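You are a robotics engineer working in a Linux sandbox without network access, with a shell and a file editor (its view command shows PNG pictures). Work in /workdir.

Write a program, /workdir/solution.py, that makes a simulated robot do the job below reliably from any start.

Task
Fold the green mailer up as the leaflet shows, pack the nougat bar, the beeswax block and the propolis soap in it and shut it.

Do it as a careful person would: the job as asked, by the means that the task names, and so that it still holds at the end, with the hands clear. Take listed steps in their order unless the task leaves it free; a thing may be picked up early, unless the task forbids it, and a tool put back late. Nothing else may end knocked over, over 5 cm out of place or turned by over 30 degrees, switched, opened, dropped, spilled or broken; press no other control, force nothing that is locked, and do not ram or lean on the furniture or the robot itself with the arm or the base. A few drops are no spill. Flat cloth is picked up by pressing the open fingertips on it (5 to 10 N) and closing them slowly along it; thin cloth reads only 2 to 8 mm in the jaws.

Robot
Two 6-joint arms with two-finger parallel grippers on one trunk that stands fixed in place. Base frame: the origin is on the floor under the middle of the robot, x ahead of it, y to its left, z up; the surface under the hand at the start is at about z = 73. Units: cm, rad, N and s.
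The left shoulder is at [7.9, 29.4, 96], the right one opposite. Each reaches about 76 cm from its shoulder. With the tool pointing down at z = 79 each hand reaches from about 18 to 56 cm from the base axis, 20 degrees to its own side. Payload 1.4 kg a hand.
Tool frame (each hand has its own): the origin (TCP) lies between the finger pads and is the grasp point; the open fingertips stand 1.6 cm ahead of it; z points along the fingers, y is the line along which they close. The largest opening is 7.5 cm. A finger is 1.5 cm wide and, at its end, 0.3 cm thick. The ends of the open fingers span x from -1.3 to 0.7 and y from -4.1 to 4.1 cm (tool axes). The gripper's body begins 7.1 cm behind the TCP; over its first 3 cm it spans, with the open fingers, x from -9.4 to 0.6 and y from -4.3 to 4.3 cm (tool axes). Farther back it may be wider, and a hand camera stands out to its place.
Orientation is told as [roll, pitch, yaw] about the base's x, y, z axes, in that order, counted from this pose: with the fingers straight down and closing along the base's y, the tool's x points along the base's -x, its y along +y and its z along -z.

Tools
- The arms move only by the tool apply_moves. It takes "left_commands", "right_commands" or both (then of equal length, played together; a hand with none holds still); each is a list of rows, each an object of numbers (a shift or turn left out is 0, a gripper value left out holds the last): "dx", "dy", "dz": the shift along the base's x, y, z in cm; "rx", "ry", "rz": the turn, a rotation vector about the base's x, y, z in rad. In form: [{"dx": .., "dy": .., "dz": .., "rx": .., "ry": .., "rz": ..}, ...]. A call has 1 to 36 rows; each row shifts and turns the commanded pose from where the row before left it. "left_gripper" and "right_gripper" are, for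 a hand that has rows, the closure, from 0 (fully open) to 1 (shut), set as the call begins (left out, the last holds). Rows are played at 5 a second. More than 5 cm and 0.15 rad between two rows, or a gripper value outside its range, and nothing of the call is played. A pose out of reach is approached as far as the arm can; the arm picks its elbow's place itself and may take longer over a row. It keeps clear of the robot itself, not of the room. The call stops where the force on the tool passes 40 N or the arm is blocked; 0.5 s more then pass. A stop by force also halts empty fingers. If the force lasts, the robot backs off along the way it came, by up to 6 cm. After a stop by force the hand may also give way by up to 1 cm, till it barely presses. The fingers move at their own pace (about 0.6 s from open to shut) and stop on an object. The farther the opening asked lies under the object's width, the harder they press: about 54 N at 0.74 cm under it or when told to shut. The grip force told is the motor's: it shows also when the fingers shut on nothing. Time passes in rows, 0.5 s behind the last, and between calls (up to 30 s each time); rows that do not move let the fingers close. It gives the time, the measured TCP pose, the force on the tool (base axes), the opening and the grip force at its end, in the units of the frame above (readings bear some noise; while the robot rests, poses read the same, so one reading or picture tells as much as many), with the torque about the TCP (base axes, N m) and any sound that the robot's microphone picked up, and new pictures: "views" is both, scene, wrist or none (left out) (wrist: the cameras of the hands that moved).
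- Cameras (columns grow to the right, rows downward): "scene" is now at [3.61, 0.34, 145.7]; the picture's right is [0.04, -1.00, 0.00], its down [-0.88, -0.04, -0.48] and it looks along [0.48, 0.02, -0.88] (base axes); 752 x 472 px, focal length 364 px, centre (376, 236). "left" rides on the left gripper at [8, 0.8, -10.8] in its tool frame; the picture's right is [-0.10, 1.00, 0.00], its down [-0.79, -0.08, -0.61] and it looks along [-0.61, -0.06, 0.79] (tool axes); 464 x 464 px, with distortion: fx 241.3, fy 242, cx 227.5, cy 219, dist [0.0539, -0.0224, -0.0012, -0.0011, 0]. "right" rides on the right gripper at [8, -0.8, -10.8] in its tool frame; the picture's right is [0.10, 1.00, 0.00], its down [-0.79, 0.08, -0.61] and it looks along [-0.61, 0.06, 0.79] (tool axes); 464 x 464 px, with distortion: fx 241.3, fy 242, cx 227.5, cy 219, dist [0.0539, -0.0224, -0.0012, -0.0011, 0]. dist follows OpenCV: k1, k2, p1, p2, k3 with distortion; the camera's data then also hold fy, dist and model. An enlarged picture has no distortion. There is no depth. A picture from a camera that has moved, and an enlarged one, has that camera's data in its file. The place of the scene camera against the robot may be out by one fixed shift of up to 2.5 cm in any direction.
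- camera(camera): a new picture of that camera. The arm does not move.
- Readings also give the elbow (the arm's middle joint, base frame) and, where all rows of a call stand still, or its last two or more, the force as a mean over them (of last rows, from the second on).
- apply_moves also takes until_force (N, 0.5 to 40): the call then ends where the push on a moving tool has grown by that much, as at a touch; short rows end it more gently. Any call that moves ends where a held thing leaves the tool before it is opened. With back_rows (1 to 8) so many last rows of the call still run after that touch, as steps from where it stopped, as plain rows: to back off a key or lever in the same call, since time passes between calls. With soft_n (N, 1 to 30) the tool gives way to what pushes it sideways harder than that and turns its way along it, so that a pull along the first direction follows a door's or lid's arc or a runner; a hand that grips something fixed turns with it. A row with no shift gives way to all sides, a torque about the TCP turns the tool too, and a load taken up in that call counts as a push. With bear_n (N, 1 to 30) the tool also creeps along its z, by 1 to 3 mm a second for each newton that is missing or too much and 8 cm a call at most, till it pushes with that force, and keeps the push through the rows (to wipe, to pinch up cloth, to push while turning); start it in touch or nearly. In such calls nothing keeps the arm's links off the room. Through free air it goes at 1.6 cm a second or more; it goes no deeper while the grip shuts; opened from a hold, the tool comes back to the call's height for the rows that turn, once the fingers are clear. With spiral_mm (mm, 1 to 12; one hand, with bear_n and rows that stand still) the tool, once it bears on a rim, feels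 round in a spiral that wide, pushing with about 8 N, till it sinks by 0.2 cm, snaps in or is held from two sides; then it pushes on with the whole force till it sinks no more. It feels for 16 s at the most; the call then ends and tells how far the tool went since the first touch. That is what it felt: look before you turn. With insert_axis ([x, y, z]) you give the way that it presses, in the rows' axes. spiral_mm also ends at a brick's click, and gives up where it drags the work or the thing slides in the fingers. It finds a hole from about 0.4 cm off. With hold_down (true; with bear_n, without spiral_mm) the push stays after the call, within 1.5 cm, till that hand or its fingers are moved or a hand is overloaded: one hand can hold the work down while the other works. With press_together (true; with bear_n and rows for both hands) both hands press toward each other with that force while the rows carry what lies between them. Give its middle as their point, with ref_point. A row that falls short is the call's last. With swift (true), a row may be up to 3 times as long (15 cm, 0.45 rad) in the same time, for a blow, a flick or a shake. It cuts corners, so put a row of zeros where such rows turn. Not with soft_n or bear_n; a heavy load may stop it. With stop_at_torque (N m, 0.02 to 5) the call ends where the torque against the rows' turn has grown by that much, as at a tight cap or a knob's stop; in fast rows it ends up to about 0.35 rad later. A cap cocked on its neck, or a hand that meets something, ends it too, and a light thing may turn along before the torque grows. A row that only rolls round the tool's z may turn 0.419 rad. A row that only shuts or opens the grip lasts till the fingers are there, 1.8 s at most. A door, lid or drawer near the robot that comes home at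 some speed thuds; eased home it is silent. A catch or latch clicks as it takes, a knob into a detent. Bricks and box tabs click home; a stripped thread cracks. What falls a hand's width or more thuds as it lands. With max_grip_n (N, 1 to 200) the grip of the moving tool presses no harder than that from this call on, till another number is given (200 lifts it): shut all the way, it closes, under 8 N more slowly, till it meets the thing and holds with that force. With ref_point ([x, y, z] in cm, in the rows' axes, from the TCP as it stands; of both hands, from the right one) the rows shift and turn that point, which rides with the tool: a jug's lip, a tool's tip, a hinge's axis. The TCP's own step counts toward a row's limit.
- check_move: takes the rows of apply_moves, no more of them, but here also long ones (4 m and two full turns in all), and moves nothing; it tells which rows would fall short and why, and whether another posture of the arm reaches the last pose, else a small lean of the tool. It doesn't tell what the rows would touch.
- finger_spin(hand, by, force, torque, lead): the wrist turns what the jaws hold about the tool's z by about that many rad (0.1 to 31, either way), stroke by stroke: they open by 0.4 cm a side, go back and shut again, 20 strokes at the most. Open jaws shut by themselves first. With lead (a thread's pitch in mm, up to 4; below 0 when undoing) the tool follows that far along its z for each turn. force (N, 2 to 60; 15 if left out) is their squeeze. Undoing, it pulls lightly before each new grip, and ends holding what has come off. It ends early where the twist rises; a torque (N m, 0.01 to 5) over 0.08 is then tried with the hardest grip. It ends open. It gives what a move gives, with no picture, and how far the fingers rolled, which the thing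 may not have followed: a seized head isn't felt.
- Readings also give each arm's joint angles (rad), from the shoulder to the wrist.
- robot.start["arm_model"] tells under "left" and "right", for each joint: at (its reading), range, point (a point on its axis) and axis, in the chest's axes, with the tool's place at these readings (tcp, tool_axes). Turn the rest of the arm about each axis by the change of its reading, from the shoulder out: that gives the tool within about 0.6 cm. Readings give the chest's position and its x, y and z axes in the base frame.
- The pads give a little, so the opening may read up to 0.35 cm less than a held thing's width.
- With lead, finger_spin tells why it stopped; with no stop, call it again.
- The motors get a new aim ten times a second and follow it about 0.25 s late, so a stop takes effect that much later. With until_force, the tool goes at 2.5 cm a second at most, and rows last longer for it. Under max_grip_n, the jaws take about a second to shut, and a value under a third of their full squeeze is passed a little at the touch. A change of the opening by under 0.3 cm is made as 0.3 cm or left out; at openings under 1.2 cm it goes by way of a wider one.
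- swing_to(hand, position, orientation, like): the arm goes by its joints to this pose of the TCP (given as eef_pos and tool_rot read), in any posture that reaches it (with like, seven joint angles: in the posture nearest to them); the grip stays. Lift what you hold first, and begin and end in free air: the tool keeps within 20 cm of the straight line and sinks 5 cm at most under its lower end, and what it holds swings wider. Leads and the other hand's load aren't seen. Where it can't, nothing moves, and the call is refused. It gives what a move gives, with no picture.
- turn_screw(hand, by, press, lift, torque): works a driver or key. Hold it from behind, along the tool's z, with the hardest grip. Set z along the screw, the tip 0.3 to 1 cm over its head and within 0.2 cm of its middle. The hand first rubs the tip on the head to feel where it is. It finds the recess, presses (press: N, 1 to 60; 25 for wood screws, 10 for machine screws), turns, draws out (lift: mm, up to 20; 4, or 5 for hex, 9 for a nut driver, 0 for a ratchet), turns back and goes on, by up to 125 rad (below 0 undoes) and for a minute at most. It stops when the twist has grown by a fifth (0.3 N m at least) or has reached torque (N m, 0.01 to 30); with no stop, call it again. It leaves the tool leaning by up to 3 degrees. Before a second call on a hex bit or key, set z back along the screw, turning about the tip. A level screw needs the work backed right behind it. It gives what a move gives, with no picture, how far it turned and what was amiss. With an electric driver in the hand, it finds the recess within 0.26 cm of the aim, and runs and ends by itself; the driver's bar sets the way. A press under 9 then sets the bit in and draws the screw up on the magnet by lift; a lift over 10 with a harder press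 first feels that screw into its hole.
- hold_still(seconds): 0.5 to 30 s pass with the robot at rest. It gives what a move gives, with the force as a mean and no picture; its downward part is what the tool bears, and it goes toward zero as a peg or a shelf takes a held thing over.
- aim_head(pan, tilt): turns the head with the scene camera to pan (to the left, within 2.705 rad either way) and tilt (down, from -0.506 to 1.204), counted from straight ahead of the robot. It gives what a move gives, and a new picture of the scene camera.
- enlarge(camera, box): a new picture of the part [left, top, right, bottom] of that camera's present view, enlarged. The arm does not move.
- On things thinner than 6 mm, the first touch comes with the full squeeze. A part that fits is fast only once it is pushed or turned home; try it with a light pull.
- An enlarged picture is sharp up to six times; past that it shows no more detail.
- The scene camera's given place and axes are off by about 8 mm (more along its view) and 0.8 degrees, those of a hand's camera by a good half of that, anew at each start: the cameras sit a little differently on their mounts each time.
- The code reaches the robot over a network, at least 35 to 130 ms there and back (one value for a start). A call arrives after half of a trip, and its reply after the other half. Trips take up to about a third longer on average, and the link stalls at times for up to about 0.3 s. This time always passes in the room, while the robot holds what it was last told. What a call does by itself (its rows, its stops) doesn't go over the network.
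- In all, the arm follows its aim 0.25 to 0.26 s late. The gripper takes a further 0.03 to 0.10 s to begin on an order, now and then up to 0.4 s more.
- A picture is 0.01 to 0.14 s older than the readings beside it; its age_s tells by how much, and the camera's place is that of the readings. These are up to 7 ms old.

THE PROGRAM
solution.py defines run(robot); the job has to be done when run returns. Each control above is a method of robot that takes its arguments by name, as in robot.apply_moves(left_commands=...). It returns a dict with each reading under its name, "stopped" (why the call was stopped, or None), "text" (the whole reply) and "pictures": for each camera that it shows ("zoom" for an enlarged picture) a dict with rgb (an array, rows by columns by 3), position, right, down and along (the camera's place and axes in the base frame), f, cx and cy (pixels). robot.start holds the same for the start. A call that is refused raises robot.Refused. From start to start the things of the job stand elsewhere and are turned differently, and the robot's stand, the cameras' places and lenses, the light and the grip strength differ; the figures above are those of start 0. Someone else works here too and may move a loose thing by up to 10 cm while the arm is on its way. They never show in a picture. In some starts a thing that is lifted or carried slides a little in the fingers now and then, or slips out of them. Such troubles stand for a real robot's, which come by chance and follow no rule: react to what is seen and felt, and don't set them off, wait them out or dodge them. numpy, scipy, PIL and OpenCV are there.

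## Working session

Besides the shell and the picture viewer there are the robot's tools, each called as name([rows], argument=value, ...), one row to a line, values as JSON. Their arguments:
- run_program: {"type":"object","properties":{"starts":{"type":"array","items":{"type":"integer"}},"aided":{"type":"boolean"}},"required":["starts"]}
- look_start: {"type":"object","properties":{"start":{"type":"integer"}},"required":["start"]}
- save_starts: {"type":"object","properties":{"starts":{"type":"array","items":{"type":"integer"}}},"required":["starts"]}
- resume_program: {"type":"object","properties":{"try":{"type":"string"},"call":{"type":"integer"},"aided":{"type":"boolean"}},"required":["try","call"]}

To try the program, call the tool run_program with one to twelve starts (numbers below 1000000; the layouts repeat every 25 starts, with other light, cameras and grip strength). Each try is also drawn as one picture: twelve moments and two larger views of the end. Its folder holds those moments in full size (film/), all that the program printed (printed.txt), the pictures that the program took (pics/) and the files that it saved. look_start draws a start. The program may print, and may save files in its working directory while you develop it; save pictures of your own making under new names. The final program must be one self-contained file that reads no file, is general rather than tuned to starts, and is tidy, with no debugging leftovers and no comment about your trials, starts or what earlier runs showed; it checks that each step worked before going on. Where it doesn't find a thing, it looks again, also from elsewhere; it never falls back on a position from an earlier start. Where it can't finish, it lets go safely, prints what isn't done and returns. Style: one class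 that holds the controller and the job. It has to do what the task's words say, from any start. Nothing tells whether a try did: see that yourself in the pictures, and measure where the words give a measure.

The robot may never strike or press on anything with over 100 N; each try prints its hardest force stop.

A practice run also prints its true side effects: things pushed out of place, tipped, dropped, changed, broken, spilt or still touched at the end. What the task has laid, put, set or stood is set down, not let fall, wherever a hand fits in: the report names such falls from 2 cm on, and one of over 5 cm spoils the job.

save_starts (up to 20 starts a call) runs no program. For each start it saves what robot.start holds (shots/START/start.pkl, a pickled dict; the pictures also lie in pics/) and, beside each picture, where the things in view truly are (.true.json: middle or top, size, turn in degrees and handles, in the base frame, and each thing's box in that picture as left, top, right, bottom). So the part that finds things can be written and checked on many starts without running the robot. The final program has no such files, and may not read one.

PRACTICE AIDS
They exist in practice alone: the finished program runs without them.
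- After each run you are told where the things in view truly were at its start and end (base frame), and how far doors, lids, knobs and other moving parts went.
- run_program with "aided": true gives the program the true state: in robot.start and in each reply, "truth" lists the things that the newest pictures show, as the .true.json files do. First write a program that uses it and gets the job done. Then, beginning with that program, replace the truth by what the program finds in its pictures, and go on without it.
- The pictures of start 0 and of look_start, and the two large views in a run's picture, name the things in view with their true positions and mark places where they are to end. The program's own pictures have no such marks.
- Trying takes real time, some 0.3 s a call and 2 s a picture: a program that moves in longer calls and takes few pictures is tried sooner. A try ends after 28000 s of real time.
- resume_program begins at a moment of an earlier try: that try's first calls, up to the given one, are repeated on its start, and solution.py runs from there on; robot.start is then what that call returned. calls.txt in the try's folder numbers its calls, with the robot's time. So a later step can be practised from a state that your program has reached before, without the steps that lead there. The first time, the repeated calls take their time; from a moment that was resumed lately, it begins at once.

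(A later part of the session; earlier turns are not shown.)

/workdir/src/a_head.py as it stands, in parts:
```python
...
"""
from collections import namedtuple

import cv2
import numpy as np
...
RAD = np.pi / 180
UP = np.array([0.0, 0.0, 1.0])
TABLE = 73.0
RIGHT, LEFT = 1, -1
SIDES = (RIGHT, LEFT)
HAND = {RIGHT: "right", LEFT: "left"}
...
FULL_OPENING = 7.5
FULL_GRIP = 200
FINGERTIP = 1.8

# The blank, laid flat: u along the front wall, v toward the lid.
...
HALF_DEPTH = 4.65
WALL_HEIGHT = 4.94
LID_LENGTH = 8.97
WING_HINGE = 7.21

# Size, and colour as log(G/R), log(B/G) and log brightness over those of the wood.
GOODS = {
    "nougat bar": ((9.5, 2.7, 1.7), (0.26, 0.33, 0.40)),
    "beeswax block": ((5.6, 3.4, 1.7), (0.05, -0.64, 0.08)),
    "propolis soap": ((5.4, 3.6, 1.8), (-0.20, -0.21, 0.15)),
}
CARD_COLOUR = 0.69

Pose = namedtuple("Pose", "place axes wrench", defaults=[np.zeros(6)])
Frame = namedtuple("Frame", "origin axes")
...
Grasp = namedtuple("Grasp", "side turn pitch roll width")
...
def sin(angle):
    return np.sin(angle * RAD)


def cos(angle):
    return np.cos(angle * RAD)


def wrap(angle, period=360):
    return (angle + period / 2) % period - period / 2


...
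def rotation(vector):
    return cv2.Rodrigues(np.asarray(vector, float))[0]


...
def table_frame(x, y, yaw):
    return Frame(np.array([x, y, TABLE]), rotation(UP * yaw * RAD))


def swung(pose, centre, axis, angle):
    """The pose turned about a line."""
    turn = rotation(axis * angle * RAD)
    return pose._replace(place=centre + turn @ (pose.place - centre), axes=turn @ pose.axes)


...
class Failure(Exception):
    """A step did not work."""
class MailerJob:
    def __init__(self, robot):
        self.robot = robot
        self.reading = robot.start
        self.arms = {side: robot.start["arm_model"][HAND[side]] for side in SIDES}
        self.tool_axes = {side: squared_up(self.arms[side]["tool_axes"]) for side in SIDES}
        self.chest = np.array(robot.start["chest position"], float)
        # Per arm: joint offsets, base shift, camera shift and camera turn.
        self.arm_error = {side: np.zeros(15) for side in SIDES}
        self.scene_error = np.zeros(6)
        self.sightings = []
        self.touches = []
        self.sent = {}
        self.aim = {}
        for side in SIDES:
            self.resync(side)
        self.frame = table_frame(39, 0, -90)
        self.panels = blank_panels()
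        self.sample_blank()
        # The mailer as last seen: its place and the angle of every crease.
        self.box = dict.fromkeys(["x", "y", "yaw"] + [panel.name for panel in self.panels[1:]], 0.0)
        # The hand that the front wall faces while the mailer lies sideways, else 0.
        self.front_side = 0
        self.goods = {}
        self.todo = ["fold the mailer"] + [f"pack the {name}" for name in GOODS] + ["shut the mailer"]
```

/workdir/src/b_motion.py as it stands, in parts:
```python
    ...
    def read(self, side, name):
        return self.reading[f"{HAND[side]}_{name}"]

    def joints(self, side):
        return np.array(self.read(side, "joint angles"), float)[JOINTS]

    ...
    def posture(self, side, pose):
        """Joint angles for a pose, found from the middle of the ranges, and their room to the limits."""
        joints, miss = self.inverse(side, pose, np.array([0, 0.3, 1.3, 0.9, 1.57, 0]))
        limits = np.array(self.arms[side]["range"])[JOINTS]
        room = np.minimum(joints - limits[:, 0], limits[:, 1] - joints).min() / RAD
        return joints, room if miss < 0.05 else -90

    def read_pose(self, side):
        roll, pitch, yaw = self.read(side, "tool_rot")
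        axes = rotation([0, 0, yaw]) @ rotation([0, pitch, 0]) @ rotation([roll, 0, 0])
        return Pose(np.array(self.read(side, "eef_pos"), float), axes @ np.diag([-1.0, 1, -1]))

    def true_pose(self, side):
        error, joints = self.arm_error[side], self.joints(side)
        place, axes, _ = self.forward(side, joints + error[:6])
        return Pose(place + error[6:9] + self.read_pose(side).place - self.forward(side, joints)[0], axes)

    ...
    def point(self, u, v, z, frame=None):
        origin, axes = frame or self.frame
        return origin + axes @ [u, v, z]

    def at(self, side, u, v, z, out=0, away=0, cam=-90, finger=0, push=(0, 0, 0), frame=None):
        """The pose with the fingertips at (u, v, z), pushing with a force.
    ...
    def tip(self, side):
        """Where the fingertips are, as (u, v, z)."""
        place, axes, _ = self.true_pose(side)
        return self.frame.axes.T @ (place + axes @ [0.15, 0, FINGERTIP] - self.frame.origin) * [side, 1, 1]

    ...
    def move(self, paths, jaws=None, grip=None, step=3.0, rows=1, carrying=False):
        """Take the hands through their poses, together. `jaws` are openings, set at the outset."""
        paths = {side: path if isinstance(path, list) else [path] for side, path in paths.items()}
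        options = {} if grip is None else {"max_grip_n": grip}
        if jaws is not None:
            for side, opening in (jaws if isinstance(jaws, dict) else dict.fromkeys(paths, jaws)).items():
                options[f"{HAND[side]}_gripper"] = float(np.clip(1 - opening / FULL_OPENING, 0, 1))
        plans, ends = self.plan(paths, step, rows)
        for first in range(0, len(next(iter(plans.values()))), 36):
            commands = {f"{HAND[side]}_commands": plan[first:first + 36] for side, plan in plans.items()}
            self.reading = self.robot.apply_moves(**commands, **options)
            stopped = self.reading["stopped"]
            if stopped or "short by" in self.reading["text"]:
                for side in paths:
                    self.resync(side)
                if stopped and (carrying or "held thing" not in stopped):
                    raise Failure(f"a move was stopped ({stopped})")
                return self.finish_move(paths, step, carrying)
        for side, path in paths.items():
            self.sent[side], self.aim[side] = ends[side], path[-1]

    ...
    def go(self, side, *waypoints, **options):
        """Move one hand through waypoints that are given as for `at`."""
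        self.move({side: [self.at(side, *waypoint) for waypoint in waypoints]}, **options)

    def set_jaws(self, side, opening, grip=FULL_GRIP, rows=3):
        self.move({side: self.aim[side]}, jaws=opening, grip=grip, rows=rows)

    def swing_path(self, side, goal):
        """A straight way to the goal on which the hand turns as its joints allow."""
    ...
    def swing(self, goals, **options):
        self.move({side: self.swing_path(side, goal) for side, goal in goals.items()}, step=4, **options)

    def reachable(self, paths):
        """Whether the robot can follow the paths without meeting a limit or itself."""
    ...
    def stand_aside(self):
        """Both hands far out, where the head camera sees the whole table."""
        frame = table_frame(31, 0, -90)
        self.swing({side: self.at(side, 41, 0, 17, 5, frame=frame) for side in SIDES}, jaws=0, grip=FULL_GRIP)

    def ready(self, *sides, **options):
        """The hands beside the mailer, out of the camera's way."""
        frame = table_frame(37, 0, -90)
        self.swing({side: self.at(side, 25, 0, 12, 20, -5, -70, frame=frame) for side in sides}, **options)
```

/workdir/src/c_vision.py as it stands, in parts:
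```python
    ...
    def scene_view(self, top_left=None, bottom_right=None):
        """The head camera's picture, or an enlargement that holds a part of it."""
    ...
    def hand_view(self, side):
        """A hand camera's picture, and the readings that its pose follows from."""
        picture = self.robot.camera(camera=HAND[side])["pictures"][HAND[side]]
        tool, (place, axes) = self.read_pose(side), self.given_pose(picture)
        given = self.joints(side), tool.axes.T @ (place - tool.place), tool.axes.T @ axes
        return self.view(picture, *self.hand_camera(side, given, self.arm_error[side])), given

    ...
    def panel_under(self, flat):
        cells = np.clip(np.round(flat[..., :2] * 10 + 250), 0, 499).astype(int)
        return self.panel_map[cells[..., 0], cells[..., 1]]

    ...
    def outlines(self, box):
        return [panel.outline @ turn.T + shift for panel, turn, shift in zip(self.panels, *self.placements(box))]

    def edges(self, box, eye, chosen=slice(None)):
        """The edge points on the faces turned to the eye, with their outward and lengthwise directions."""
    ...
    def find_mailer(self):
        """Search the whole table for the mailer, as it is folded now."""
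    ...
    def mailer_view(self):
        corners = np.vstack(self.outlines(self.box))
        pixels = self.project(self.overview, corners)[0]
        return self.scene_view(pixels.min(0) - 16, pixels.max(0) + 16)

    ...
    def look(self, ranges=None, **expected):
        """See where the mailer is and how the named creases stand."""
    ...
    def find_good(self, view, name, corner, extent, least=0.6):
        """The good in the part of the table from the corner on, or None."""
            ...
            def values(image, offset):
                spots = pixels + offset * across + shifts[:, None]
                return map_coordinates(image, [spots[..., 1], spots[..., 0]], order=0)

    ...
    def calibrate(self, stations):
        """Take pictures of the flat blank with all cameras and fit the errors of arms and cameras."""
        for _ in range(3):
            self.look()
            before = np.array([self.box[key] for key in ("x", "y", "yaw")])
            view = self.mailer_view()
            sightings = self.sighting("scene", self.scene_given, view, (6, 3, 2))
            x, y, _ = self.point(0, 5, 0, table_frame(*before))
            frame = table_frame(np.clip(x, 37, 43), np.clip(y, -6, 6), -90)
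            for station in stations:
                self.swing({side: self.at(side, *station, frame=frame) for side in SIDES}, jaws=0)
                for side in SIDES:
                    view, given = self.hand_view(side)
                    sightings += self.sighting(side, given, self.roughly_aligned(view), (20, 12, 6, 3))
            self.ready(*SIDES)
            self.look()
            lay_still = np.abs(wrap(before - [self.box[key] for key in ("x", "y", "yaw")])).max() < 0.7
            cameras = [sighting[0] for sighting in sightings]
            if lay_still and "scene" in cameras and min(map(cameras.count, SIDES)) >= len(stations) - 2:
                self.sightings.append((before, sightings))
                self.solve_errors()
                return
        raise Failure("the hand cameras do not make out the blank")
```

View /workdir/my/m.png

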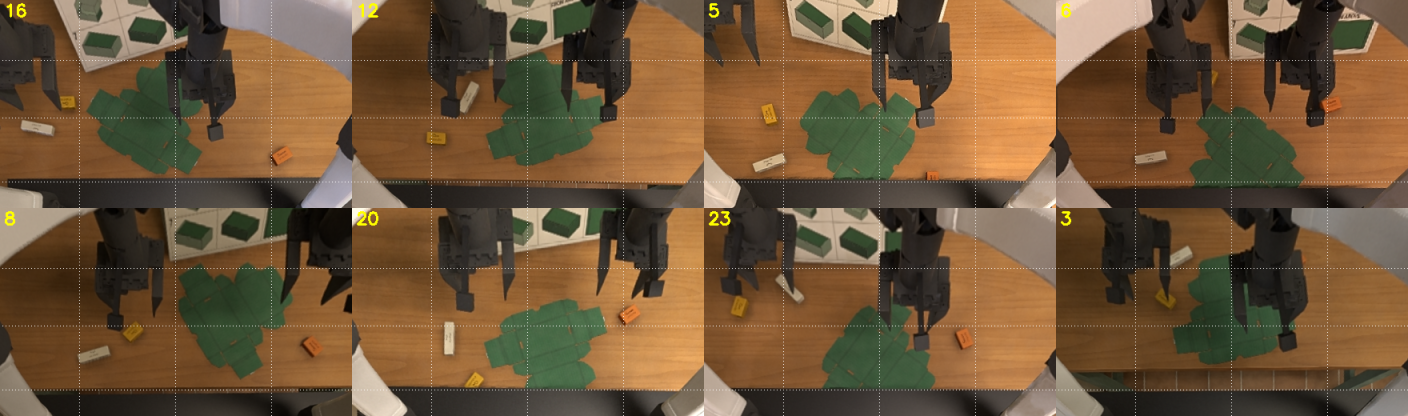

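```bash
cd /workdir && cat > src/d_goods.py <<'E'

    # ---------------------------------------------------------- taking a good

    def locate_good(self, name):
        """Find a good from the head, or else with the hand cameras."""
        corner, extent = (14, -58), (58, 116)
        good = self.find_good(self.scene_view(), name, corner, extent)
        if good is None:
            self.stand_aside()
            good = self.find_good(self.scene_view(), name, corner, extent)
        for x, u in ((30, 22), (46, 30)):
            for side in SIDES:
                if good is None:
                    self.swing({side: self.at(side, u, 0, 14, 10, 0, -10, frame=table_frame(x, 0, -90))})
                    good = self.find_good(self.hand_view(side)[0], name, corner, extent)
                    self.ready(side)
        if good is None:
            raise Failure(f"the {name} is not to be seen")
        self.goods[name] = good
        return good

    def grasp_pose(self, grasp, place, z=0.55, back=0.0):
        """The hand at a good's place (x, y, turn), drawn back along its fingers."""
        x, y, turn = place
        pose = self.at(grasp.side, -0.2, 0, z, grasp.pitch, grasp.roll, 0,
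                       frame=table_frame(x, y, grasp.side * turn - 90))
        return pose._replace(place=pose.place + back * pose.axes[:, 2] / pose.axes[2, 2])

    def grasps(self, good, for_packing):
        """The ways in which a hand can take the good, the best first."""
        ways = []
        for side, quarter, pitch, roll in product(SIDES, range(4), (15, 25, 5, 35, 45, -10, -20), (0, -10, 10)):
            width = good.size[0] if quarter % 2 else good.size[1]
            if width > 6 or for_packing and (quarter % 2 or roll or not 5 <= pitch <= 25):
                continue
            turn = wrap(side * (good.yaw + 90 * quarter + 90) + 90) - 90
            cost = (abs(pitch - 15) / 10 + abs(roll) / 2 + 4 * (quarter % 2) + abs(turn + 70) / 90
                    + max(0, side * good.y) / 2)
            ways.append((cost, Grasp(side, turn, pitch, roll, width)))
        for _, grasp in sorted(ways):
            if side_reaches := grasp.side * good.y < 14:
                poses = [self.grasp_pose(grasp, (good.x, good.y, grasp.turn), back=back) for back in (0, 5)]
                if side_reaches and self.room(grasp.side, poses) > 5:
                    yield grasp

    def approach(self, name, for_packing):
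        """Bring an open hand over the good and make sure with its camera where the good lies."""
        for _ in range(4):
            good = self.goods[name]
            for grasp in islice(self.grasps(good, for_packing), 8):
                side, place = grasp.side, (good.x, good.y, grasp.turn)
                path = self.swing_path(side, self.grasp_pose(grasp, place, back=8))
                if self.reachable({side: path + [self.grasp_pose(grasp, place)]}):
                    break
            else:
                return None
            self.move({side: path + [self.grasp_pose(grasp, place, back=5)]}, jaws=FULL_OPENING, grip=FULL_GRIP, step=4)
            view = self.hand_view(side)[0]
            seen = self.find_good(view, name, (good.x - 14, good.y - 14), (28, 28))
            if seen is not None:
                self.goods[name] = seen
                turned = wrap(seen.yaw - good.yaw, 180)
                if np.hypot(seen.x - good.x, seen.y - good.y) < 2.5 and abs(turned) < 10 and seen.size == good.size:
                    return grasp._replace(turn=grasp.turn + side * turned)
            self.move({side: self.grasp_pose(grasp, place, back=9)})
            self.ready(side)
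            if seen is None:
                self.locate_good(name)
        raise Failure(f"the {name} is not where it was seen")

    def take(self, name, grasp):
        """Close the hand gently on the good and lift it a little."""
        side, good = grasp.side, self.goods[name]
        place = good.x, good.y, grasp.turn
        self.move({side: self.grasp_pose(grasp, place, back=2.5)}, jaws=min(FULL_OPENING, grasp.width + 2.6))
        self.move({side: self.grasp_pose(grasp, place)}, step=1)
        self.set_jaws(side, 0, GENTLE_GRIP, rows=7)
        if abs(self.read(side, "width") - grasp.width) > 0.6:
            raise Failure(f"the {name} is not squarely in the jaws")
        self.move({side: self.grasp_pose(grasp, place, back=2.5)}, step=1.5, carrying=True)

    def carry_good(self, name, grasp, path, step=3.0):
        self.move({grasp.side: path}, step=step, carrying=True)
        if self.read(grasp.side, "width") < grasp.width - 0.7:
            raise Failure(f"the {name} has slipped from the fingers")

    # ---------------------------------------------------- clearing the table

    def swept_points(self):
        """Where the blank lies now and will pass on its way to the work place."""
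        start = self.box_place()
        places = [start + (self.sideways_place() - start) * [min(1, 2 * share), min(1, 2 * share), share]
                  for share in np.linspace(0, 1, 7)]
        return np.vstack([self.edges({**self.box, **dict(zip(PLACE, place))}, self.chest)[0][::3, :2]
                          for place in places])

    def out_of_the_way(self, x, y, size):
        return abs(y) > 34 and np.linalg.norm(self.swept_points() - [x, y], axis=1).min() > size[0] / 2 + 2.5

    def parking_path(self, name, grasp):
        """The way for a held good to free wood beside the work place."""
        good, side = self.goods[name], grasp.side
        start = np.array([good.x, good.y, grasp.turn])
        others = [other for key, other in self.goods.items() if key != name]
        spots = sorted(product(range(28, 50, 3), range(37, 50, 3)), key=lambda spot: abs(spot[0] - 40) + spot[1])
        for x, u in spots:
            y = -side * u
            crowded = any(np.hypot(x - other.x, y - other.y) < (good.size[0] + other.size[0]) / 2 + 3.5
                          for other in others)
            if crowded or x < self.home - 3 and x < self.table_edge + 5 or not self.out_of_the_way(x, y, good.size):
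                continue
            for turn in (-75, -110, -40, -150):
                places = [start + ([x, y, turn] - start) * share for share in np.linspace(0, 1, 6)[1:]]
                path = [self.grasp_pose(grasp, place, back=2.5) for place in places]
                path.append(self.grasp_pose(grasp, places[-1], 0.65))
                if self.room(side, path) > 4:
                    return path, good._replace(x=x, y=y, yaw=good.yaw + side * (turn - grasp.turn))
        raise Failure(f"there is no free place for the {name}")

    def park(self, name):
        """Lay the good beside the work place, where a hand can take it well."""
        grasp = self.approach(name, for_packing=False)
        if grasp is None:
            raise Failure(f"the {name} is out of reach")
        side = grasp.side
        path, parked = self.parking_path(name, grasp)
        self.take(name, grasp)
        self.carry_good(name, grasp, path[:-1])
        self.carry_good(name, grasp, path[-1:], step=0.8)
        self.goods[name] = parked
        self.set_jaws(side, min(FULL_OPENING, grasp.width + 2))
        self.withdraw(side, 8)
        self.ready(side)

    def clear_table(self):
        for name in GOODS:
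            self.locate_good(name)

        def well_placed(name):
            good = self.goods[name]
            return self.out_of_the_way(good.x, good.y, good.size) and any(self.grasps(good, for_packing=True))

        for name in sorted(GOODS, key=lambda name: -abs(self.goods[name].y)):
            self.repeat(lambda: self.park(name), lambda: well_placed(name), lambda: self.locate_good(name), tries=5)
E
cat > src/e_fold.py <<'E'

    # ------------------------------------------------- moving the flat blank

    def box_place(self):
        return np.array([self.box[key] for key in PLACE])

    def sideways_place(self):
        """The place at which the front wall faces one hand and the lid the other."""
        return np.array([self.home, 0, self.box["yaw"] - wrap(self.box["yaw"], 180)])

    def drag_poses(self, side, frames, away, cam):
        """A fingertip's way down onto the blank and along with it, led by the friction."""
        spots = np.array([self.point(side * 6.5, 0, 0, frame) for frame in frames])
        poses = [self.at(side, 6.5, 0, z, 20, away, cam, frame=frames[0]) for z in (5, 1.2)]
        for frame, heading in zip(frames, [np.zeros(3), *np.diff(spots, axis=0)]):
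            pull = frame.axes.T @ heading * [side, 1, 0] / max(np.linalg.norm(heading), 0.2)
            poses.append(self.at(side, 6.5, 0, 0.1, 20, away, cam, push=7 * (0.5 * pull - UP), frame=frame))
        return poses

    def drag_paths(self, start, end):
        """Paths on which two fingertips slide the blank from one place to the other."""
        shares, turn = np.linspace(0, 1, 9), end[2] - start[2]
        ring = np.array([(cos(angle), sin(angle), 0) for angle in range(0, 360, 45)]) * 1.2
        across = 6.5 * rotation(UP * (-90 - turn / 2 - start[2]) * RAD)[:, 0]
        middles = [np.array([u, v, 0.0]) for u, v in product(range(-12, 13, 2), range(-4, 17, 2))]
        middles = [middle for middle in middles
                   if (self.panel_under(np.r_[middle + across + ring, middle - across + ring]) >= 0).all()]

        def frames(middle):
            return [table_frame(*self.point(*middle, table_frame(*(start + (end - start) * share)))[:2],
                                turn * (share - 0.5) - 90) for share in shares]

        def cost(middle):
            return (max(np.linalg.norm(frame.origin[:2] - [40, 0]) for frame in frames(middle)[::8])
                    + 0.3 * np.linalg.norm(middle - [0, 2, 0]))

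        for middle in sorted(middles, key=cost)[:6]:
            way, paths = frames(middle), {}
            for side in SIDES:
                first, last = (self.point(side * 6.5, 0, 0, frame)[0] for frame in way[::8])
                trailing = np.clip(1.5 * (last - first) - 8, -18, 5)
                for away in (trailing, trailing - 10, trailing - 20):
                    poses = self.drag_poses(side, way, away, -45 if min(first, last) < 33 else -80)
                    if self.room(side, [poses[0], poses[2], poses[-1]]) > 4:
                        paths[side] = poses
                        break
            if len(paths) == 2 and self.reachable(
                    {side: self.swing_path(side, poses[0]) + poses[2::2] for side, poses in paths.items()}):
                return paths
        return None

    def drag_blank(self):
        """One stroke toward the sideways place."""
        start = self.box_place()
        way = self.sideways_place() - start
        way[2] /= max(1, np.ceil(abs(way[2]) / 48))
        paths = self.drag_paths(start, start + way) or self.drag_paths(start, start + way / 2)
        if paths is None:
            raise Failure("the blank is out of reach")
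        self.swing({side: poses[0] for side, poses in paths.items()}, jaws=0, grip=FULL_GRIP)
        self.check_place(1.5)
        self.move({side: poses[1] for side, poses in paths.items()})
        self.move({side: poses[2] for side, poses in paths.items()}, step=0.6)
        self.touches += [(side, self.joints(side)) for side in SIDES]
        self.move({side: poses[3:] for side, poses in paths.items()}, step=1.2)
        self.lift_off(*SIDES)
        self.ready(*SIDES)
        self.look()

    def lies_sideways(self):
        off = self.sideways_place() - self.box_place()
        return abs(off[0]) < 1.2 and abs(off[1]) < 2 and abs(off[2]) < 6

    def lay_sideways(self):
        self.repeat(self.drag_blank, self.lies_sideways, self.look, tries=8)
        self.front_side = RIGHT if abs(wrap(self.box["yaw"])) < 90 else LEFT
        self.look()

    # ---------------------------------------------------- front and back wall

    def press_down(self, side, u, out, push):
        """Hold the card down with the closed fingertips."""
        self.go(side, (u, FOLD_LINE, 3.5, out), (u, FOLD_LINE, 1.2, out), jaws=0)
        self.go(side, (u, FOLD_LINE, 0.1, out, 0, -90, 0, (0, 0, -3)), step=0.7)
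        self.go(side, (u, FOLD_LINE, 0.1, out, 0, -90, 0, push), step=1)

    def lift_off(self, *sides):
        """Take the load off the fingertips, then raise them."""
        rest = {side: self.true_pose(side) for side in sides}
        self.move({side: [pose._replace(place=pose.place + UP * z) for z in (0.3, 3.5)]
                   for side, pose in rest.items()}, step=1.2)

    @staticmethod
    def behind_wall(angle, radius, out, stiffness=0):
        """The waypoint of a fingertip that folds the wall on its side of the sideways blank."""
        force, bearing = stiffness * (0.47 * angle + 5) * RAD / radius, min(angle, 140)
        return (HALF_DEPTH + radius * cos(angle) + 0.15 * sin(angle), FOLD_LINE,
                0.08 + radius * sin(angle) - 0.15 * cos(angle), out, 0, -90, 0,
                (-force * sin(bearing), 0, force * cos(bearing)))

    def lift_front_edge(self):
        """Push a finger pad against the front edge and raise it, so that the back crease keeps a bend."""
        side, slant = self.front_side, (8, 0, -90, -1.5)

        def lifted(angle, radius=11.8):
            return radius * cos(angle) - HALF_DEPTH, FOLD_LINE, radius * sin(angle), *slant

        self.go(side, (9.95, FOLD_LINE + 2, 3, *slant), (9.95, FOLD_LINE + 2, 1, *slant), jaws=3)
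        self.go(side, (9.95, FOLD_LINE + 2, -0.1, *slant), step=1)
        self.go(side, *((u, FOLD_LINE + v, -0.1, *slant) for u, v in ((8.55, -0.6), (8.55, 0.4), (7.15, 0))), step=0.6)
        for angle in (12, 30):
            self.go(side, lifted(angle), step=1.2)
        u, _, z = self.tip(side)
        if np.hypot(u + 1.5 + HALF_DEPTH, z) < 12.8:
            self.go(side, (11, FOLD_LINE, 6, *slant))
            return False
        self.go(side, lifted(42), lifted(52), step=1.2)
        self.go(side, lifted(35), lifted(24), lifted(20, 16), step=1.5)
        return True

    def fold_front_wall(self):
        hand, holder = self.front_side, -self.front_side
        self.swing({holder: self.at(holder, 8, FOLD_LINE, 7, 20)}, jaws=0, grip=FULL_GRIP)
        self.press_down(holder, 7, 20, (-3, 0, -18))
        self.check_place(1.5)
        self.swing({hand: self.at(hand, 11, FOLD_LINE, 7, 8)})
        for _ in range(3):
            if self.lift_front_edge():
                break
        self.go(hand, (11, FOLD_LINE, 2, 55), (7.3, FOLD_LINE, 1, 55), jaws=0)
        self.lift_off(holder)
        self.press_down(holder, 0, 25, (-5, 0, -20))
        for angles in ((45, 70, 90), (110, 128), (142,), (152,)):
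            self.go(hand, *(self.behind_wall(angle, 3.6, np.interp(angle, (45, 110), (55, 40)), 12)
                            for angle in angles), step=1)
        self.go(hand, *(self.behind_wall(angle, radius, 40)
                        for angle, radius in ((130, 3.6), (100, 3.6), (70, 4), (55, 6), (60, 9))), step=1.5)
        self.ready(hand)
        self.look({"front": (0, 90), "back": (0, 30)}, front=70, back=14)
        self.lift_off(holder)
        self.go(holder, (12, FOLD_LINE, 9, 35), (25, FOLD_LINE, 9, 45))

    def fold_back_wall(self):
        hand, holder = -self.front_side, self.front_side
        self.swing({hand: self.at(hand, 26, FOLD_LINE, 9, 55), holder: self.at(holder, 6, FOLD_LINE, 10, 25)},
                   jaws=0, grip=FULL_GRIP)
        self.go(holder, (2, FOLD_LINE, 7, 25))
        self.press_down(holder, 0, 25, (-3, 0, -14))
        self.check_place(1.5, {"back": (0, 60)})
        self.go(hand, (25, FOLD_LINE, 2.6, 60), (17.5, FOLD_LINE, 2.4, 60))
        for arc in (((35, 12.5), (55, 12), (60, 8), (68, 4.2)), ((90, 3.7), (110, 3.7), (128, 3.7)),
                    ((142, 3.7),), ((152, 3.7),)):
            self.go(hand, *(self.behind_wall(angle, radius, np.interp(angle, (70, 110), (60, 48)), 16)
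                            for angle, radius in arc), step=1.5)
        self.go(hand, *(self.behind_wall(angle, radius, 50)
                        for angle, radius in ((130, 3.7), (100, 3.7), (70, 4), (45, 5), (25, 9))), step=1.5)
        self.go(hand, (20, FOLD_LINE, 6, 40), (28, FOLD_LINE, 12, 20))
        self.lift_off(holder)
        self.go(holder, (3, FOLD_LINE, 9, 25), (16, FOLD_LINE, 12, 20))
        self.look({"back": (0, 90), "lid": (-45, 10), "front": (40, 90)}, back=68, lid=-18)

    def carry_box(self, side, grip, goal):
        """Take the box by its front wall at the waypoint `grip` and set it down at the goal."""
        start, (u, v, z, *slant) = self.box_place(), grip
        goal = start + wrap(goal - start)

        def poses(share, lift=0.0):
            x, y, yaw = start + (goal - start) * share
            return self.at(side, u, v, z + lift, *slant, frame=table_frame(x, y, yaw - 90 * self.front_side))

        def above(pose, z):
            return pose._replace(place=pose.place + z * pose.axes[:, 2] / pose.axes[2, 2])

        self.swing({side: above(poses(0), 8)}, jaws=3, grip=FULL_GRIP)
        self.move({side: [above(poses(0), 5), poses(0)]})
        self.set_jaws(side, 0, 30, rows=4)
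        self.move({side: [poses(share, 0.3) for share in np.linspace(0, 1, 9)[1:]] + [poses(1)]}, carrying=True)
        self.set_jaws(side, 2.5)
        self.move({side: above(poses(1), 8)})
        self.box.update(zip(PLACE, goal))

    def turn_box(self):
        """One stroke that turns the front wall toward the robot."""
        side, (_, _, yaw) = self.front_side, self.box_place()
        first_half = abs(wrap(yaw + 90)) > 55
        grip = (5.25, -1, 1.8, 18, 0, -90) if first_half else (5.25, 3, 1.8, 18, 0, 90)
        self.carry_box(side, grip, np.array([self.home, 0, 35 * side * first_half - 90]))
        self.go(side, (12, 0, 12, 18, 0, -20 if first_half else 70))
        self.look()

    def face_front(self):
        self.repeat(self.turn_box, lambda: abs(wrap(self.box["yaw"] + 90)) < 8, self.look, tries=4)
        self.ready(*SIDES)
        self.front_side = 0
        self.look({"front": (40, 90), "back": (40, 90), "lid": (-45, 10)})

    # ---------------------------------------------------- ears and side walls

    @staticmethod
    def on_front_wall(angle, radius=1.6):
        """The waypoint of a hand that holds the front wall from above."""
        return 3.6 + (radius - 1.6) * 0.62, -HALF_DEPTH - radius * cos(angle), 0.08 + radius * sin(angle), 32, angle - 90, 0

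    def take_front_wall(self, side):
        angle = self.box["front"]
        self.swing({side: self.at(side, *self.on_front_wall(angle, 11))}, jaws=3, grip=FULL_GRIP)
        self.go(side, self.on_front_wall(angle, 6), self.on_front_wall(angle))
        self.set_jaws(side, 0, rows=4)
        self.go(side, self.on_front_wall(HELD_WALL), rows=2)
        self.check_place(1.5, front=HELD_WALL)

    def leave_front_wall(self, side):
        self.set_jaws(side, 3)
        self.go(side, self.on_front_wall(HELD_WALL, 10))

    def fold_ear(self, side, end):
        """Sweep the front (-1) or back (+1) ear inward with the closed fingers."""
        wall = self.box["back" if end > 0 else "front"]

        def behind(angle, radius=3.1):
            depth = radius * sin(angle) - 0.35 * cos(angle)
            return (8 + radius * cos(angle) + 0.35 * sin(angle), end * (HALF_DEPTH + 1.8 * cos(wall) - depth * sin(wall)),
                    0.08 + 1.8 * sin(wall) + depth * cos(wall), 50, 0, 0)

        self.swing({side: self.at(side, 16, end * 7, 8, 50, 0, 0)}, jaws=0)
        self.go(side, (14, end * 7, 2, 50, 0, 0), behind(-15))
        self.go(side, *map(behind, (30, 60, 90, 115, 135, 150)), step=1.3)
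        self.go(side, behind(120), behind(85, 3.3), behind(55, 4), (14, end * 2, 5, 50, 0, 0), step=1.5)

    def fold_ears(self, side):
        ears = {end: f"{HAND[side]} {name} ear" for end, name in ((-1, "front"), (1, "back"))}
        for _ in range(3):
            unfolded = [end for end, ear in ears.items() if self.box[ear] < 52]
            if not unfolded:
                return
            for end in unfolded:
                self.fold_ear(side, end)
            self.go(side, (20, 0, 8, 50, 0, -20))
            self.look({"back": (45, 90), **dict.fromkeys(ears.values(), (0, 100))}, **dict.fromkeys(ears.values(), 70))
        if min(self.box[ear] for ear in ears.values()) < 45:
            raise Failure(f"the {HAND[side]} ears do not stay in")

    def raise_side(self, side):
        """Tilt the box by its front wall, get the fingers under the side wall and crease it."""
        v, outer, level = -1.8, f"{HAND[side]} outer", self.at(-side, *self.on_front_wall(HELD_WALL))
        tilted = swung(level, self.point(-side * 8.32, 0, 0), self.frame.axes[:, 1], -side * 8)
        for _ in range(3):
            self.swing({side: self.at(side, 21, v, 7, 60)}, jaws=0)
            self.move({-side: tilted})
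            self.go(side, (21, v, 4, 60), (20, v, 1.5, 60), (16, v, 1.5, 60))
            self.move({-side: level, side: self.at(side, 15, v, 3.6, 60)}, rows=3)
            self.go(side, (12, v, 6.4, 60), (8.3, v, 7.5, 50), step=1.5)
            self.go(side, (13, v, 6.4, 60), (18, v, 4.5, 60), (20, v, 6, 55), (23, v, 11, 40))
            self.look({outer: (0, 90)}, **{outer: 40})
            if self.box[outer] > 20:
                return
        raise Failure(f"the {HAND[side]} side wall does not stay raised")

    def fold_ears_and_sides(self):
        for side, ears, wall in ((RIGHT, True, False), (LEFT, True, True), (RIGHT, False, True)):
            self.take_front_wall(-side)
            if ears:
                self.fold_ears(side)
            if wall:
                self.raise_side(side)
            self.leave_front_wall(-side)
            self.ready(*SIDES)
            self.look({"front": (45, 90), "back": (45, 90)})

    def right_wall(self, side, end):
        """Take the front (-1) or back (+1) ear and push it down, which sets its wall upright."""
        def on_ear(wall, force=0):
            return (8, end * (HALF_DEPTH + 1.6 * cos(wall) - 3 * sin(wall)), 0.15 + 1.6 * sin(wall) + 3 * cos(wall),
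                    0, end * (90 - wall) - 21, -90, 0, (0, 0, -force))

        grip = _, v, z, _, away, *_ = on_ear(self.box["back" if end > 0 else "front"])
        self.go(side, (8.8, v + 4 * np.tan(away * RAD), 7, 3, away), (8.5, v, z, 0, away), jaws=4, grip=FULL_GRIP)
        self.go(side, grip, jaws=0, rows=4)
        self.go(side, on_ear(78, 6), on_ear(90, 10), on_ear(95, 12), rows=3)

    def leave_wall(self, side, away=-23):
        """Open the jaws round a side wall or its ears and draw them off upward."""
        _, v, z = self.tip(side)
        self.go(side, (8, v, z, 0, away), rows=2)
        self.set_jaws(side, 4)
        self.go(side, (8.5, v - 0.42 * (7 - z), 7, 4, -23))

    def square_walls(self, side):
        """Set both walls upright by one pair of ears, while the other hand pinches the other pair."""
        holder = -side
        self.take_front_wall(holder)
        self.swing({side: self.at(side, 12, 1, 10, 10)})
        self.right_wall(side, 1)
        self.set_jaws(holder, 3)
        self.go(holder, self.on_front_wall(HELD_WALL, 9), (13, -2, 10, 15, -30, -60), (9, 0.6, 7, 0, -45),
                (9, 1.6, 4, 0, -45), (8.8, 1.6, 0.8, 0, -45), jaws=5)
        self.go(holder, (8, 1.6, 0.7, 0, -45), jaws=0.7, rows=4)
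        self.go(holder, (8, 0.5, 0.7, 0, -35), rows=3)
        self.set_jaws(holder, 0)
        self.set_jaws(holder, 0, GENTLE_GRIP, rows=2)
        self.leave_wall(side)
        self.box["front"] = 71
        self.right_wall(side, -1)
        self.set_jaws(holder, 0)
        self.leave_wall(side)
        self.go(side, (14, -1, 11, 25, -10), (21, 0, 10, 45))
        self.look({"front": (55, 100), "back": (55, 100)}, front=90, back=88,
                  **{f"{HAND[holder]} {name} ear": 90 for name in ("front", "back")})

    def roll_side(self, side):
        """Stand the side wall up, roll its inner part over the ears and push its tab home."""
        def jaws_at(outer, inner, away):
            du, dz = np.subtract(inner, outer)
            opening = np.hypot(du, dz)
            self.go(side, (outer[0], 0, outer[1], np.arctan2(dz, -du) / RAD, away, -90, -opening / 2),
                    jaws=opening, rows=4)

        self.go(side, (21, 0, 10, 45), (20.5, 0, 2.5, 60), (15.5, 0, 2.2, 60), (12, 0, 6.4, 60), (8.5, 0, 7.5, 50), jaws=0)
        for fingers in (((11.5, 3.6), (7.5, 8), 0), ((8.7, 2.4), (5, 6.8), 0), ((8.6, 2.2), (4.7, 4.9), -11),
                        ((8.6, 1.9), (5.1, 2.9), -22), ((8.6, 1.3), (4.9, 1.5), -22), ((8.55, 1.2), (5.6, 1.2), -22)):
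            jaws_at(*fingers)
        self.heard.clear()
        self.go(side, (7.95, 0, 1.7, 0, -22), jaws=0, grip=FULL_GRIP, rows=4)
        self.set_jaws(side, 0, 15, rows=2)
        for z in (1, 0.5, 0):
            self.go(side, (7.9, 0, z, 0, -22), rows=3)
        self.go(side, (7.9, 0, self.tip(side)[2], 0, -22), rows=2)
        self.box.update({f"{HAND[side]} {name}": 90 for name in ("front ear", "back ear", "outer", "top", "inner")})
        return any("click" in sound for sound in self.heard)

    def lock_sides(self):
        self.square_walls(RIGHT)
        if min(self.box["front"], self.box["back"]) < 80:
            raise Failure("the walls do not stand upright")
        if not self.roll_side(RIGHT):
            raise Failure("the right side wall did not click")
        _, v, _ = self.tip(LEFT)
        self.set_jaws(LEFT, 4)
        self.go(LEFT, (8.5, v - 1, 7, 0, -35), (14, -1, 11, 25, -10))
        self.go(LEFT, (21, 0, 10, 45))
        self.look()
        if not self.roll_side(LEFT):
            raise Failure("the left side wall did not click")
        for side in SIDES:
            self.leave_wall(side)
            self.go(side, (14, -1, 11, 25, -10))
        self.ready(*SIDES)
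        self.look({"lid": (-45, 20)}, front=90, back=90)
E
cat > src/f_shut.py <<'E'

    # ---------------------------------------------------------------- packing

    def in_box(self, name):
        """The good's place (u, v, turn) on the box's floor, or None."""
        good = self.find_good(self.mailer_view(), name, self.frame.origin[:2] - [5, 8], (10, 16), 0.5)
        if good is None:
            return None
        u, v, _ = self.frame.axes.T @ ([good.x, good.y, TABLE] - self.frame.origin)
        return (u, v, wrap(good.yaw - self.box["yaw"], 180)) if abs(u) < 7 and abs(v) < 4 else None

    def nudge_back(self, side):
        """Spread the jaws in front of the bar, which slides it to the back wall."""
        self.go(side, (0.5, -2, 3.2, 15, 0, 0), jaws=1)
        self.go(side, (0, -2, 0.9, 15, 0, 0))
        self.go(side, (0, -0.7, 0.9, 15, 0, 0), jaws=4.4, rows=4)
        self.set_jaws(side, 3)

    def pack(self, name):
        self.locate_good(name)
        grasp = self.approach(name, for_packing=True)
        if grasp is None:
            self.park(name)
            grasp = self.approach(name, for_packing=True)
        if grasp is None:
            raise Failure(f"the {name} cannot be taken well")
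        side, good, is_bar = grasp.side, self.goods[name], not self.packed
        taken = [np.sign(u) for u, _, _ in list(self.packed.values())[1:]]
        u, v = (0, 1) if is_bar else (3.4 * side * (-taken[0] if taken else side), -1)

        def over(u, v, z):
            x, y, _ = self.point(side * u, v, 0)
            return np.array([x, y, side * wrap(self.box["yaw"] + 90)]), z

        start, (beside, _) = np.array([good.x, good.y, grasp.turn]), over(19, v - 1, 0)
        way = [(start + (beside - start) * share, 3) for share in (0.25, 0.5, 0.75, 1)]
        way += [over(15, v - 1, 6.8), over(u, v, 6.8), over(u, v, 2)]
        self.take(name, grasp)
        self.carry_good(name, grasp, [self.grasp_pose(grasp, *spot) for spot in way])
        self.carry_good(name, grasp, self.grasp_pose(grasp, *over(u, v, 0.85)), step=0.6)
        self.set_jaws(side, grasp.width + 0.5)
        self.withdraw(side, 2.4)
        if is_bar:
            self.nudge_back(side)
        self.go(side, (u + 1, -1, 8, 15, 0, 0), (18, -3, 12, 25, 0, -20))
        self.ready(side)
        self.look()
        place = self.in_box(name)
        if place is not None:
            self.packed[name] = place

    def pack_goods(self):
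        for name in GOODS:
            self.repeat(lambda: self.pack(name), lambda: name in self.packed, self.look, tries=4)
            self.todo.remove(f"pack the {name}")

    # ---------------------------------------------------------------- the lid

    def lid_frame(self, lid, flap=None):
        """A frame on the lid's hinge with z along the lid, or the like on the flap's hinge."""
        origin, axes = self.point(0, HALF_DEPTH, WALL_HEIGHT), self.frame.axes @ rotation([lid * RAD, 0, 0])
        if flap is None:
            return Frame(origin, axes)
        return Frame(origin + LID_LENGTH * axes[:, 2], axes @ rotation([flap * RAD, 0, 0]))

    def on_wing(self, side, lid, wing, out, reach, height, back=0):
        """The pose of jaws round a wing, `reach` from its crease and `height` up the lid."""
        frame = self.lid_frame(lid)
        pose = self.at(side, WING_HINGE + reach + back * sin(out), 0, height + back * cos(out), out, 0, 0, frame=frame)
        return swung(pose, self.point(side * WING_HINGE, 0, 0, frame), frame.axes[:, 2], -side * wing)

    def crease_lid(self):
        """Fold both wings and the flap far in, each while the other hand holds the lid by a wing."""
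        def holding(side, lid, wing, back=0):
            return self.on_wing(side, lid, wing, 70, 1.5, 5.2, back)

        def folding(side, lid, wing, off=0):
            return self.on_wing(side, lid, wing, 38, 2 + off, 5)

        def on_flap(lid, flap, back=0, u=3.5):
            return self.at(LEFT, u + back * sin(50), 0, 1.8 + back * cos(50), 50, 0, 0, frame=self.lid_frame(lid, flap))

        def overfold(side):
            self.move({side: [folding(side, -8, wing) for wing in (0, 30, 60, 90, 120, 143)]})
            self.move({side: [folding(side, -8, wing) for wing in (120, 95, 68)]})

        lid = self.box["lid"]
        self.swing({LEFT: holding(LEFT, lid, 0, 8), RIGHT: folding(RIGHT, lid, 0, 8)}, jaws=4, grip=FULL_GRIP)
        self.move({LEFT: holding(LEFT, lid, 0), RIGHT: folding(RIGHT, lid, 0)})
        self.move({LEFT: holding(LEFT, lid, 0), RIGHT: folding(RIGHT, lid, 0)}, jaws=0, rows=4)
        self.move({LEFT: holding(LEFT, -8, 0), RIGHT: folding(RIGHT, -8, 0)})
        overfold(RIGHT)
        self.set_jaws(RIGHT, 2)
        self.move({RIGHT: holding(RIGHT, -8, 68)})
        self.set_jaws(RIGHT, 0)
        self.move({RIGHT: holding(RIGHT, -8, 55)})
        self.set_jaws(LEFT, 2)
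        self.move({LEFT: folding(LEFT, -8, 0)})
        self.set_jaws(LEFT, 0)
        overfold(LEFT)
        self.set_jaws(LEFT, 2.5)
        self.move({LEFT: [folding(LEFT, -8, 68, 5), folding(LEFT, -8, 30, 7), on_flap(-8, 0, u=14), on_flap(-8, 0, u=9)]})
        self.move({LEFT: on_flap(-8, 0)}, jaws=4)
        self.set_jaws(LEFT, 0, rows=4)
        for stages in (((-15, 20, 55), (-25, 50, 55), (-32, 80, 55), (-35, 103, 55)),
                       ((-25, 80, 55), (-10, 55, 60), (0, 52, 68))):
            self.move({RIGHT: [holding(RIGHT, lid, wing) for lid, _, wing in stages],
                       LEFT: [on_flap(lid, flap) for lid, flap, _ in stages]})
        self.move({RIGHT: holding(RIGHT, 0, 68), LEFT: on_flap(0, 52)}, jaws=2.5, rows=3)
        self.move({RIGHT: holding(RIGHT, 0, 68, 6), LEFT: on_flap(0, 52, 7)})
        self.move({side: self.at(side, 17, -2, 12, 25, -10) for side in SIDES}, jaws=0)
        wings = [f"{hand} wing" for hand in HAND.values()]
        self.look({"lid": (-40, 30), "flap": (0, 90), **dict.fromkeys(wings, (0, 100))},
                  lid=-12, flap=50, **dict.fromkeys(wings, 68))

    @staticmethod
    def lid_profile(lid, flap):
        """In the (v, z) plane: the flap's hinge, and the directions along and out of the lid and the flap."""
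        along, outward = (np.array([(-sin(a), cos(a)) for a in (lid, lid + flap)]),
                          np.array([(cos(a), sin(a)) for a in (lid, lid + flap)]))
        return np.array([HALF_DEPTH, WALL_HEIGHT]) + LID_LENGTH * along[0], along, outward

    def paddle(self, side, lid, reach, u, off=0.0):
        """The pose of open jaws with the lower finger against a wing and the upper one on the flap."""
        hinge, along, outward = self.lid_profile(lid, 55)
        v, z = hinge + reach * along[1] + (0.4 + off) * outward[1]
        pose = self.at(side, u - 5.6 * cos(50), v, z, 50, 0, -90, 2.8)
        return swung(pose, self.point(0, v, z), self.frame.axes[:, 0], 0.65 * lid)

    def lower_lid(self):
        """Both hands squeeze the wings in and bring the lid down till the wings are inside the walls."""
        def both(*stages, **options):
            self.move({side: [self.paddle(side, *stage) for stage in stages] for side in SIDES}, **options)

        lid = self.box["lid"]
        both((lid, 3, 16, 1.2), (lid, 3, 10.5, 1.2), jaws=5.6)
        both((lid, 3, 8, 1), (lid, 3, 6.6, 0.5), step=0.7)
        both((max(lid, -3), 3, 6.6), (max(lid, 6), 2.9, 6.6), step=0.7)
        both((18, 2.5, 6.6), (30, 2.1, 6.6), step=0.7)
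        both((44, 1.9, 6.7), (58, 1.7, 7.2), step=0.7)
        self.move({RIGHT: [self.paddle(RIGHT, 58, 1.4, 8, 1), self.paddle(RIGHT, 58, 1.4, 14, 2),
                           self.at(RIGHT, 12, -2, 14, 35, -5, -50)]}, step=1.5)
        self.look(lid=51, flap=62, **{f"{hand} wing": 95 for hand in HAND.values()})

    def wedge(self, lid, flap, gap, effort=0.7, down=1, bias=(0, 0), lift=0.0):
        """Poses and opening for the right jaws astride the flap's crease and the left hand as a backstop."""
        hinge, along, outward = self.lid_profile(lid, flap)
        front = hinge + 2.9 * along[1] + 0.1 * outward[1]
        span = hinge - 3.6 * along[0] + (0.3 + gap) * outward[0] - front
        opening = np.linalg.norm(span)
        force = -effort * 24 * RAD * min(flap - 50, 0.47 * flap + 5) / 2.9 * outward[1] - down * outward[0] + bias
        return {RIGHT: self.at(RIGHT, 1.5, front[0], front[1] + lift, 22, -np.arctan2(span[1], span[0]) / RAD, 0,
                               opening / 2, (0, *force)),
                LEFT: self.at(LEFT, -0.5, 5.25, 4, 55, 5, push=(0, -0.85 * max(force[0], 0), 0))}, {RIGHT: opening}

    def tuck_flap(self):
        """Bend the flap in behind the front wall while the lid goes down."""
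        poses, jaws = self.wedge(51, 66, 1, effort=0, lift=3.5)
        self.move({RIGHT: [self.at(RIGHT, 10, -3, 14, 28, -10, -10), poses[RIGHT]]}, jaws=jaws)
        poses, jaws = self.wedge(51, 68, 1)
        self.move({RIGHT: poses[RIGHT]}, step=1)
        self.move({LEFT: [self.paddle(LEFT, 58, 1.7, 8, 1), self.paddle(LEFT, 58, 1.7, 14, 2), self.at(LEFT, 13, 7, 8, 55)]})
        self.go(LEFT, (9, 7.5, 5, 55, 5), (-0.5, 6.5, 4, 55, 5), jaws=0)
        self.move(poses, jaws=jaws, step=1)
        bias = np.zeros(2)
        for lid, flap, gap, down in ((54, 85, 0.2, 1), (55, 102, 0, 1), (56, 113, -0.2, 1), (61, 114, -0.5, 2),
                                     (66, 112, -0.6, 3), (70, 110, -0.6, 3)):
            poses, jaws = self.wedge(lid, flap, gap, down=down, bias=bias)
            self.move(poses, jaws=jaws, rows=4)
            bias = bias - 2 * (self.frame.axes.T @ (self.true_pose(RIGHT).place - poses[RIGHT].place))[1:]
        poses, jaws = self.wedge(72, 92, -0.6, effort=0, down=3)
        self.move(poses, jaws=jaws, rows=4)
        self.move({RIGHT: self.at(RIGHT, 1.5, -6, 7, 22, -25, 0, 3), LEFT: self.at(LEFT, -0.5, 6.5, 4, 55, 5)},
                  jaws={RIGHT: 6}, step=1)
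        self.move({RIGHT: self.at(RIGHT, 2, -6.5, 11, 22, -18, 0, 3), LEFT: self.at(LEFT, 14, 7, 8, 55)})
        self.move({RIGHT: self.at(RIGHT, 15, -2, 14, 45, -10, -30), LEFT: self.at(LEFT, 20, 2, 12, 40)})
        self.look({"lid": (0, 90), "flap": (40, 110)}, lid=72, flap=100)

    def press_lid(self):
        slant = 20, -10, -30
        self.go(RIGHT, (2, -3, 12, *slant), (0, -3, 8, *slant), jaws=0)
        self.go(RIGHT, (0, -3.2, 5.3, *slant), (0, -3.2, 4.6, *slant), step=0.7)
        self.go(RIGHT, (0, -3, 8, *slant), (15, -2, 12, 45, -10))
        self.ready(*SIDES)
        self.look({"lid": (0, 92)}, lid=90, flap=90)

    def shut_lid(self):
        self.lower_lid()
        self.tuck_flap()
        self.press_lid()

    # ---------------------------------------------------------------- the job

    def check_place(self, limit, ranges=None, **expected):
        """Look again, and fail if the mailer is no longer where the hands expect it."""
        before = self.box_place()
        self.look(ranges, **expected)
        shift = wrap(self.box_place() - before)
        if np.hypot(*shift[:2]) + abs(shift[2]) / 6 > limit:
            raise Failure("the mailer has moved")

    def withdraw(self, side, distance):
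        """Draw the hand back along its fingers."""
        pose = self.aim[side]
        self.move({side: Pose(pose.place - distance * pose.axes[:, 2], pose.axes)})

    def let_go(self):
        """Open the jaws and take both hands up and aside."""
        for side in sorted(SIDES, key=lambda side: -self.tip(side)[2]):
            self.aim[side] = self.true_pose(side)
            for step in (lambda: self.set_jaws(side, min(FULL_OPENING, self.read(side, "width") + 2.5)),
                         lambda: self.withdraw(side, np.clip(11 - self.tip(side)[2], 0.1, 9)),
                         lambda: self.ready(side)):
                try:
                    step()
                except (Failure, self.robot.Refused) as trouble:
                    print(f"while letting go: {trouble}")

    def repeat(self, step, done, look_again, tries=3):
        """Do a step until its check holds; after trouble, let go and look again."""
        for _ in range(tries):
            if done():
                return
            try:
                step()
            except Failure as trouble:
                print(f"trying again: {trouble}")
                self.let_go()
                look_again()
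        if not done():
            raise Failure("a step did not work after several tries")

    def survey(self):
        self.stand_aside()
        self.reading = self.robot.aim_head(pan=0, tilt=1.07)
        self.find_mailer()
        self.table_edge = np.vstack(self.outlines(self.box))[:, 0].min()
        self.home = np.clip(self.table_edge + 7.5, 38.5, 41.5)
        self.calibrate(STATIONS[:6])

    def recalibrate(self):
        self.calibrate(STATIONS[6:])

    def fold_front(self):
        self.repeat(self.fold_front_wall, lambda: self.box["front"] > 50, self.look)

    def fold_back(self):
        self.repeat(self.fold_back_wall, lambda: self.box["back"] > 50, self.look)

    def stages(self):
        return [self.survey, self.clear_table, self.lay_sideways, self.recalibrate, self.fold_front, self.fold_back,
                self.face_front, self.fold_ears_and_sides, self.lock_sides, self.pack_goods, self.crease_lid,
                self.shut_lid]

    def work(self):
        try:
            for stage in self.stages():
                stage()
        except (Failure, self.robot.Refused) as trouble:
            print(f"stopped: {trouble}; not done: {', '.join(self.todo)}")
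            self.let_go()
E
python - <<'E'
import re
p='/workdir/src/a_head.py'; s=open(p).read()
s=s.replace("from collections import namedtuple\n","from collections import namedtuple\nfrom itertools import islice, product\n")
s=s.replace("FULL_GRIP = 200\n","FULL_GRIP = 200\nGENTLE_GRIP = 4\n")
s=s.replace("WING_HINGE = 7.21\n","""WING_HINGE = 7.21
PLACE = ("x", "y", "yaw")
FOLD_LINE = -3.2  # v at which the hands work on the sideways blank
HELD_WALL = 75  # the front wall's angle while a hand holds it

# Waypoints from which the hand cameras look at the flat blank.
STATIONS = [(13, -4, 13, 10, -10, -90), (13, -2, 5, 55, 0, -90), (12, 0, 7, 40, 0, 0), (11, -2, 9, 15, 0, 0),
            (12, 0, 11, 10, 0, -130), (13, 2, 6, 0, -25, -90), (12, -2, 5, 12, 0, -90), (12, 0, 5, 30, 0, -90),
            (12, 2, 7, 22, -25, 0), (14, 0, 9, 62, 0, -90), (14, 2, 9, 0, -40, -90)]
""")
s=s.replace("        self.goods = {}\n","        self.goods = {}\n        self.packed = {}\n        self.heard = []\n")
open(p,'w').write(s)
p='/workdir/src/b_motion.py'; s=open(p).read()
s=s.replace('''    def read_pose(self, side):''','''    def room(self, side, poses):
        return min(self.posture(side, pose)[1] for pose in poses)

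    def read_pose(self, side):''')
s=s.replace('''            stopped = self.reading["stopped"]
''','''            self.heard.append(str(self.reading.get("heard")))
            stopped = self.reading["stopped"]
''')
open(p,'w').write(s)
p='/workdir/src/c_vision.py'; s=open(p).read()
s=s.replace('''[self.box[key] for key in ("x", "y", "yaw")])
            view = self.mailer_view()''','''[self.box[key] for key in PLACE])
            view = self.mailer_view()''')
open(p,'w').write(s)
E
grep -n "heard" runs/063_start15/log.txt | head -3 | cut -c1-300
```

```text
14:[249.4]  r:[8.0,-0.05,1.2] e[0.1,-0.1,1.2] F[1,-5,24] w0.9  <heard=click> | M[-0.1,-0.3,0.2] 1 t0 B=85? F=91 Lbe=90 Lfe=90 Lo=24 Rbe=90 Rfe=90 Ri=100 Ro=90 Rt=81
21:[272.4]  l:[8.12,0.02,0.91] e[-0.3,0.0,0.9] F[-3,-5,22] w0.9  <heard=click> | M[0.1,-0.2,0.2] 0 t0 B=88? F=89 Lbe=89 Lfe=89 Li=92 Lo=90 Lt=88 Rbe=89 Rfe=89 Ri=99 Ro=90 Rt=81
```

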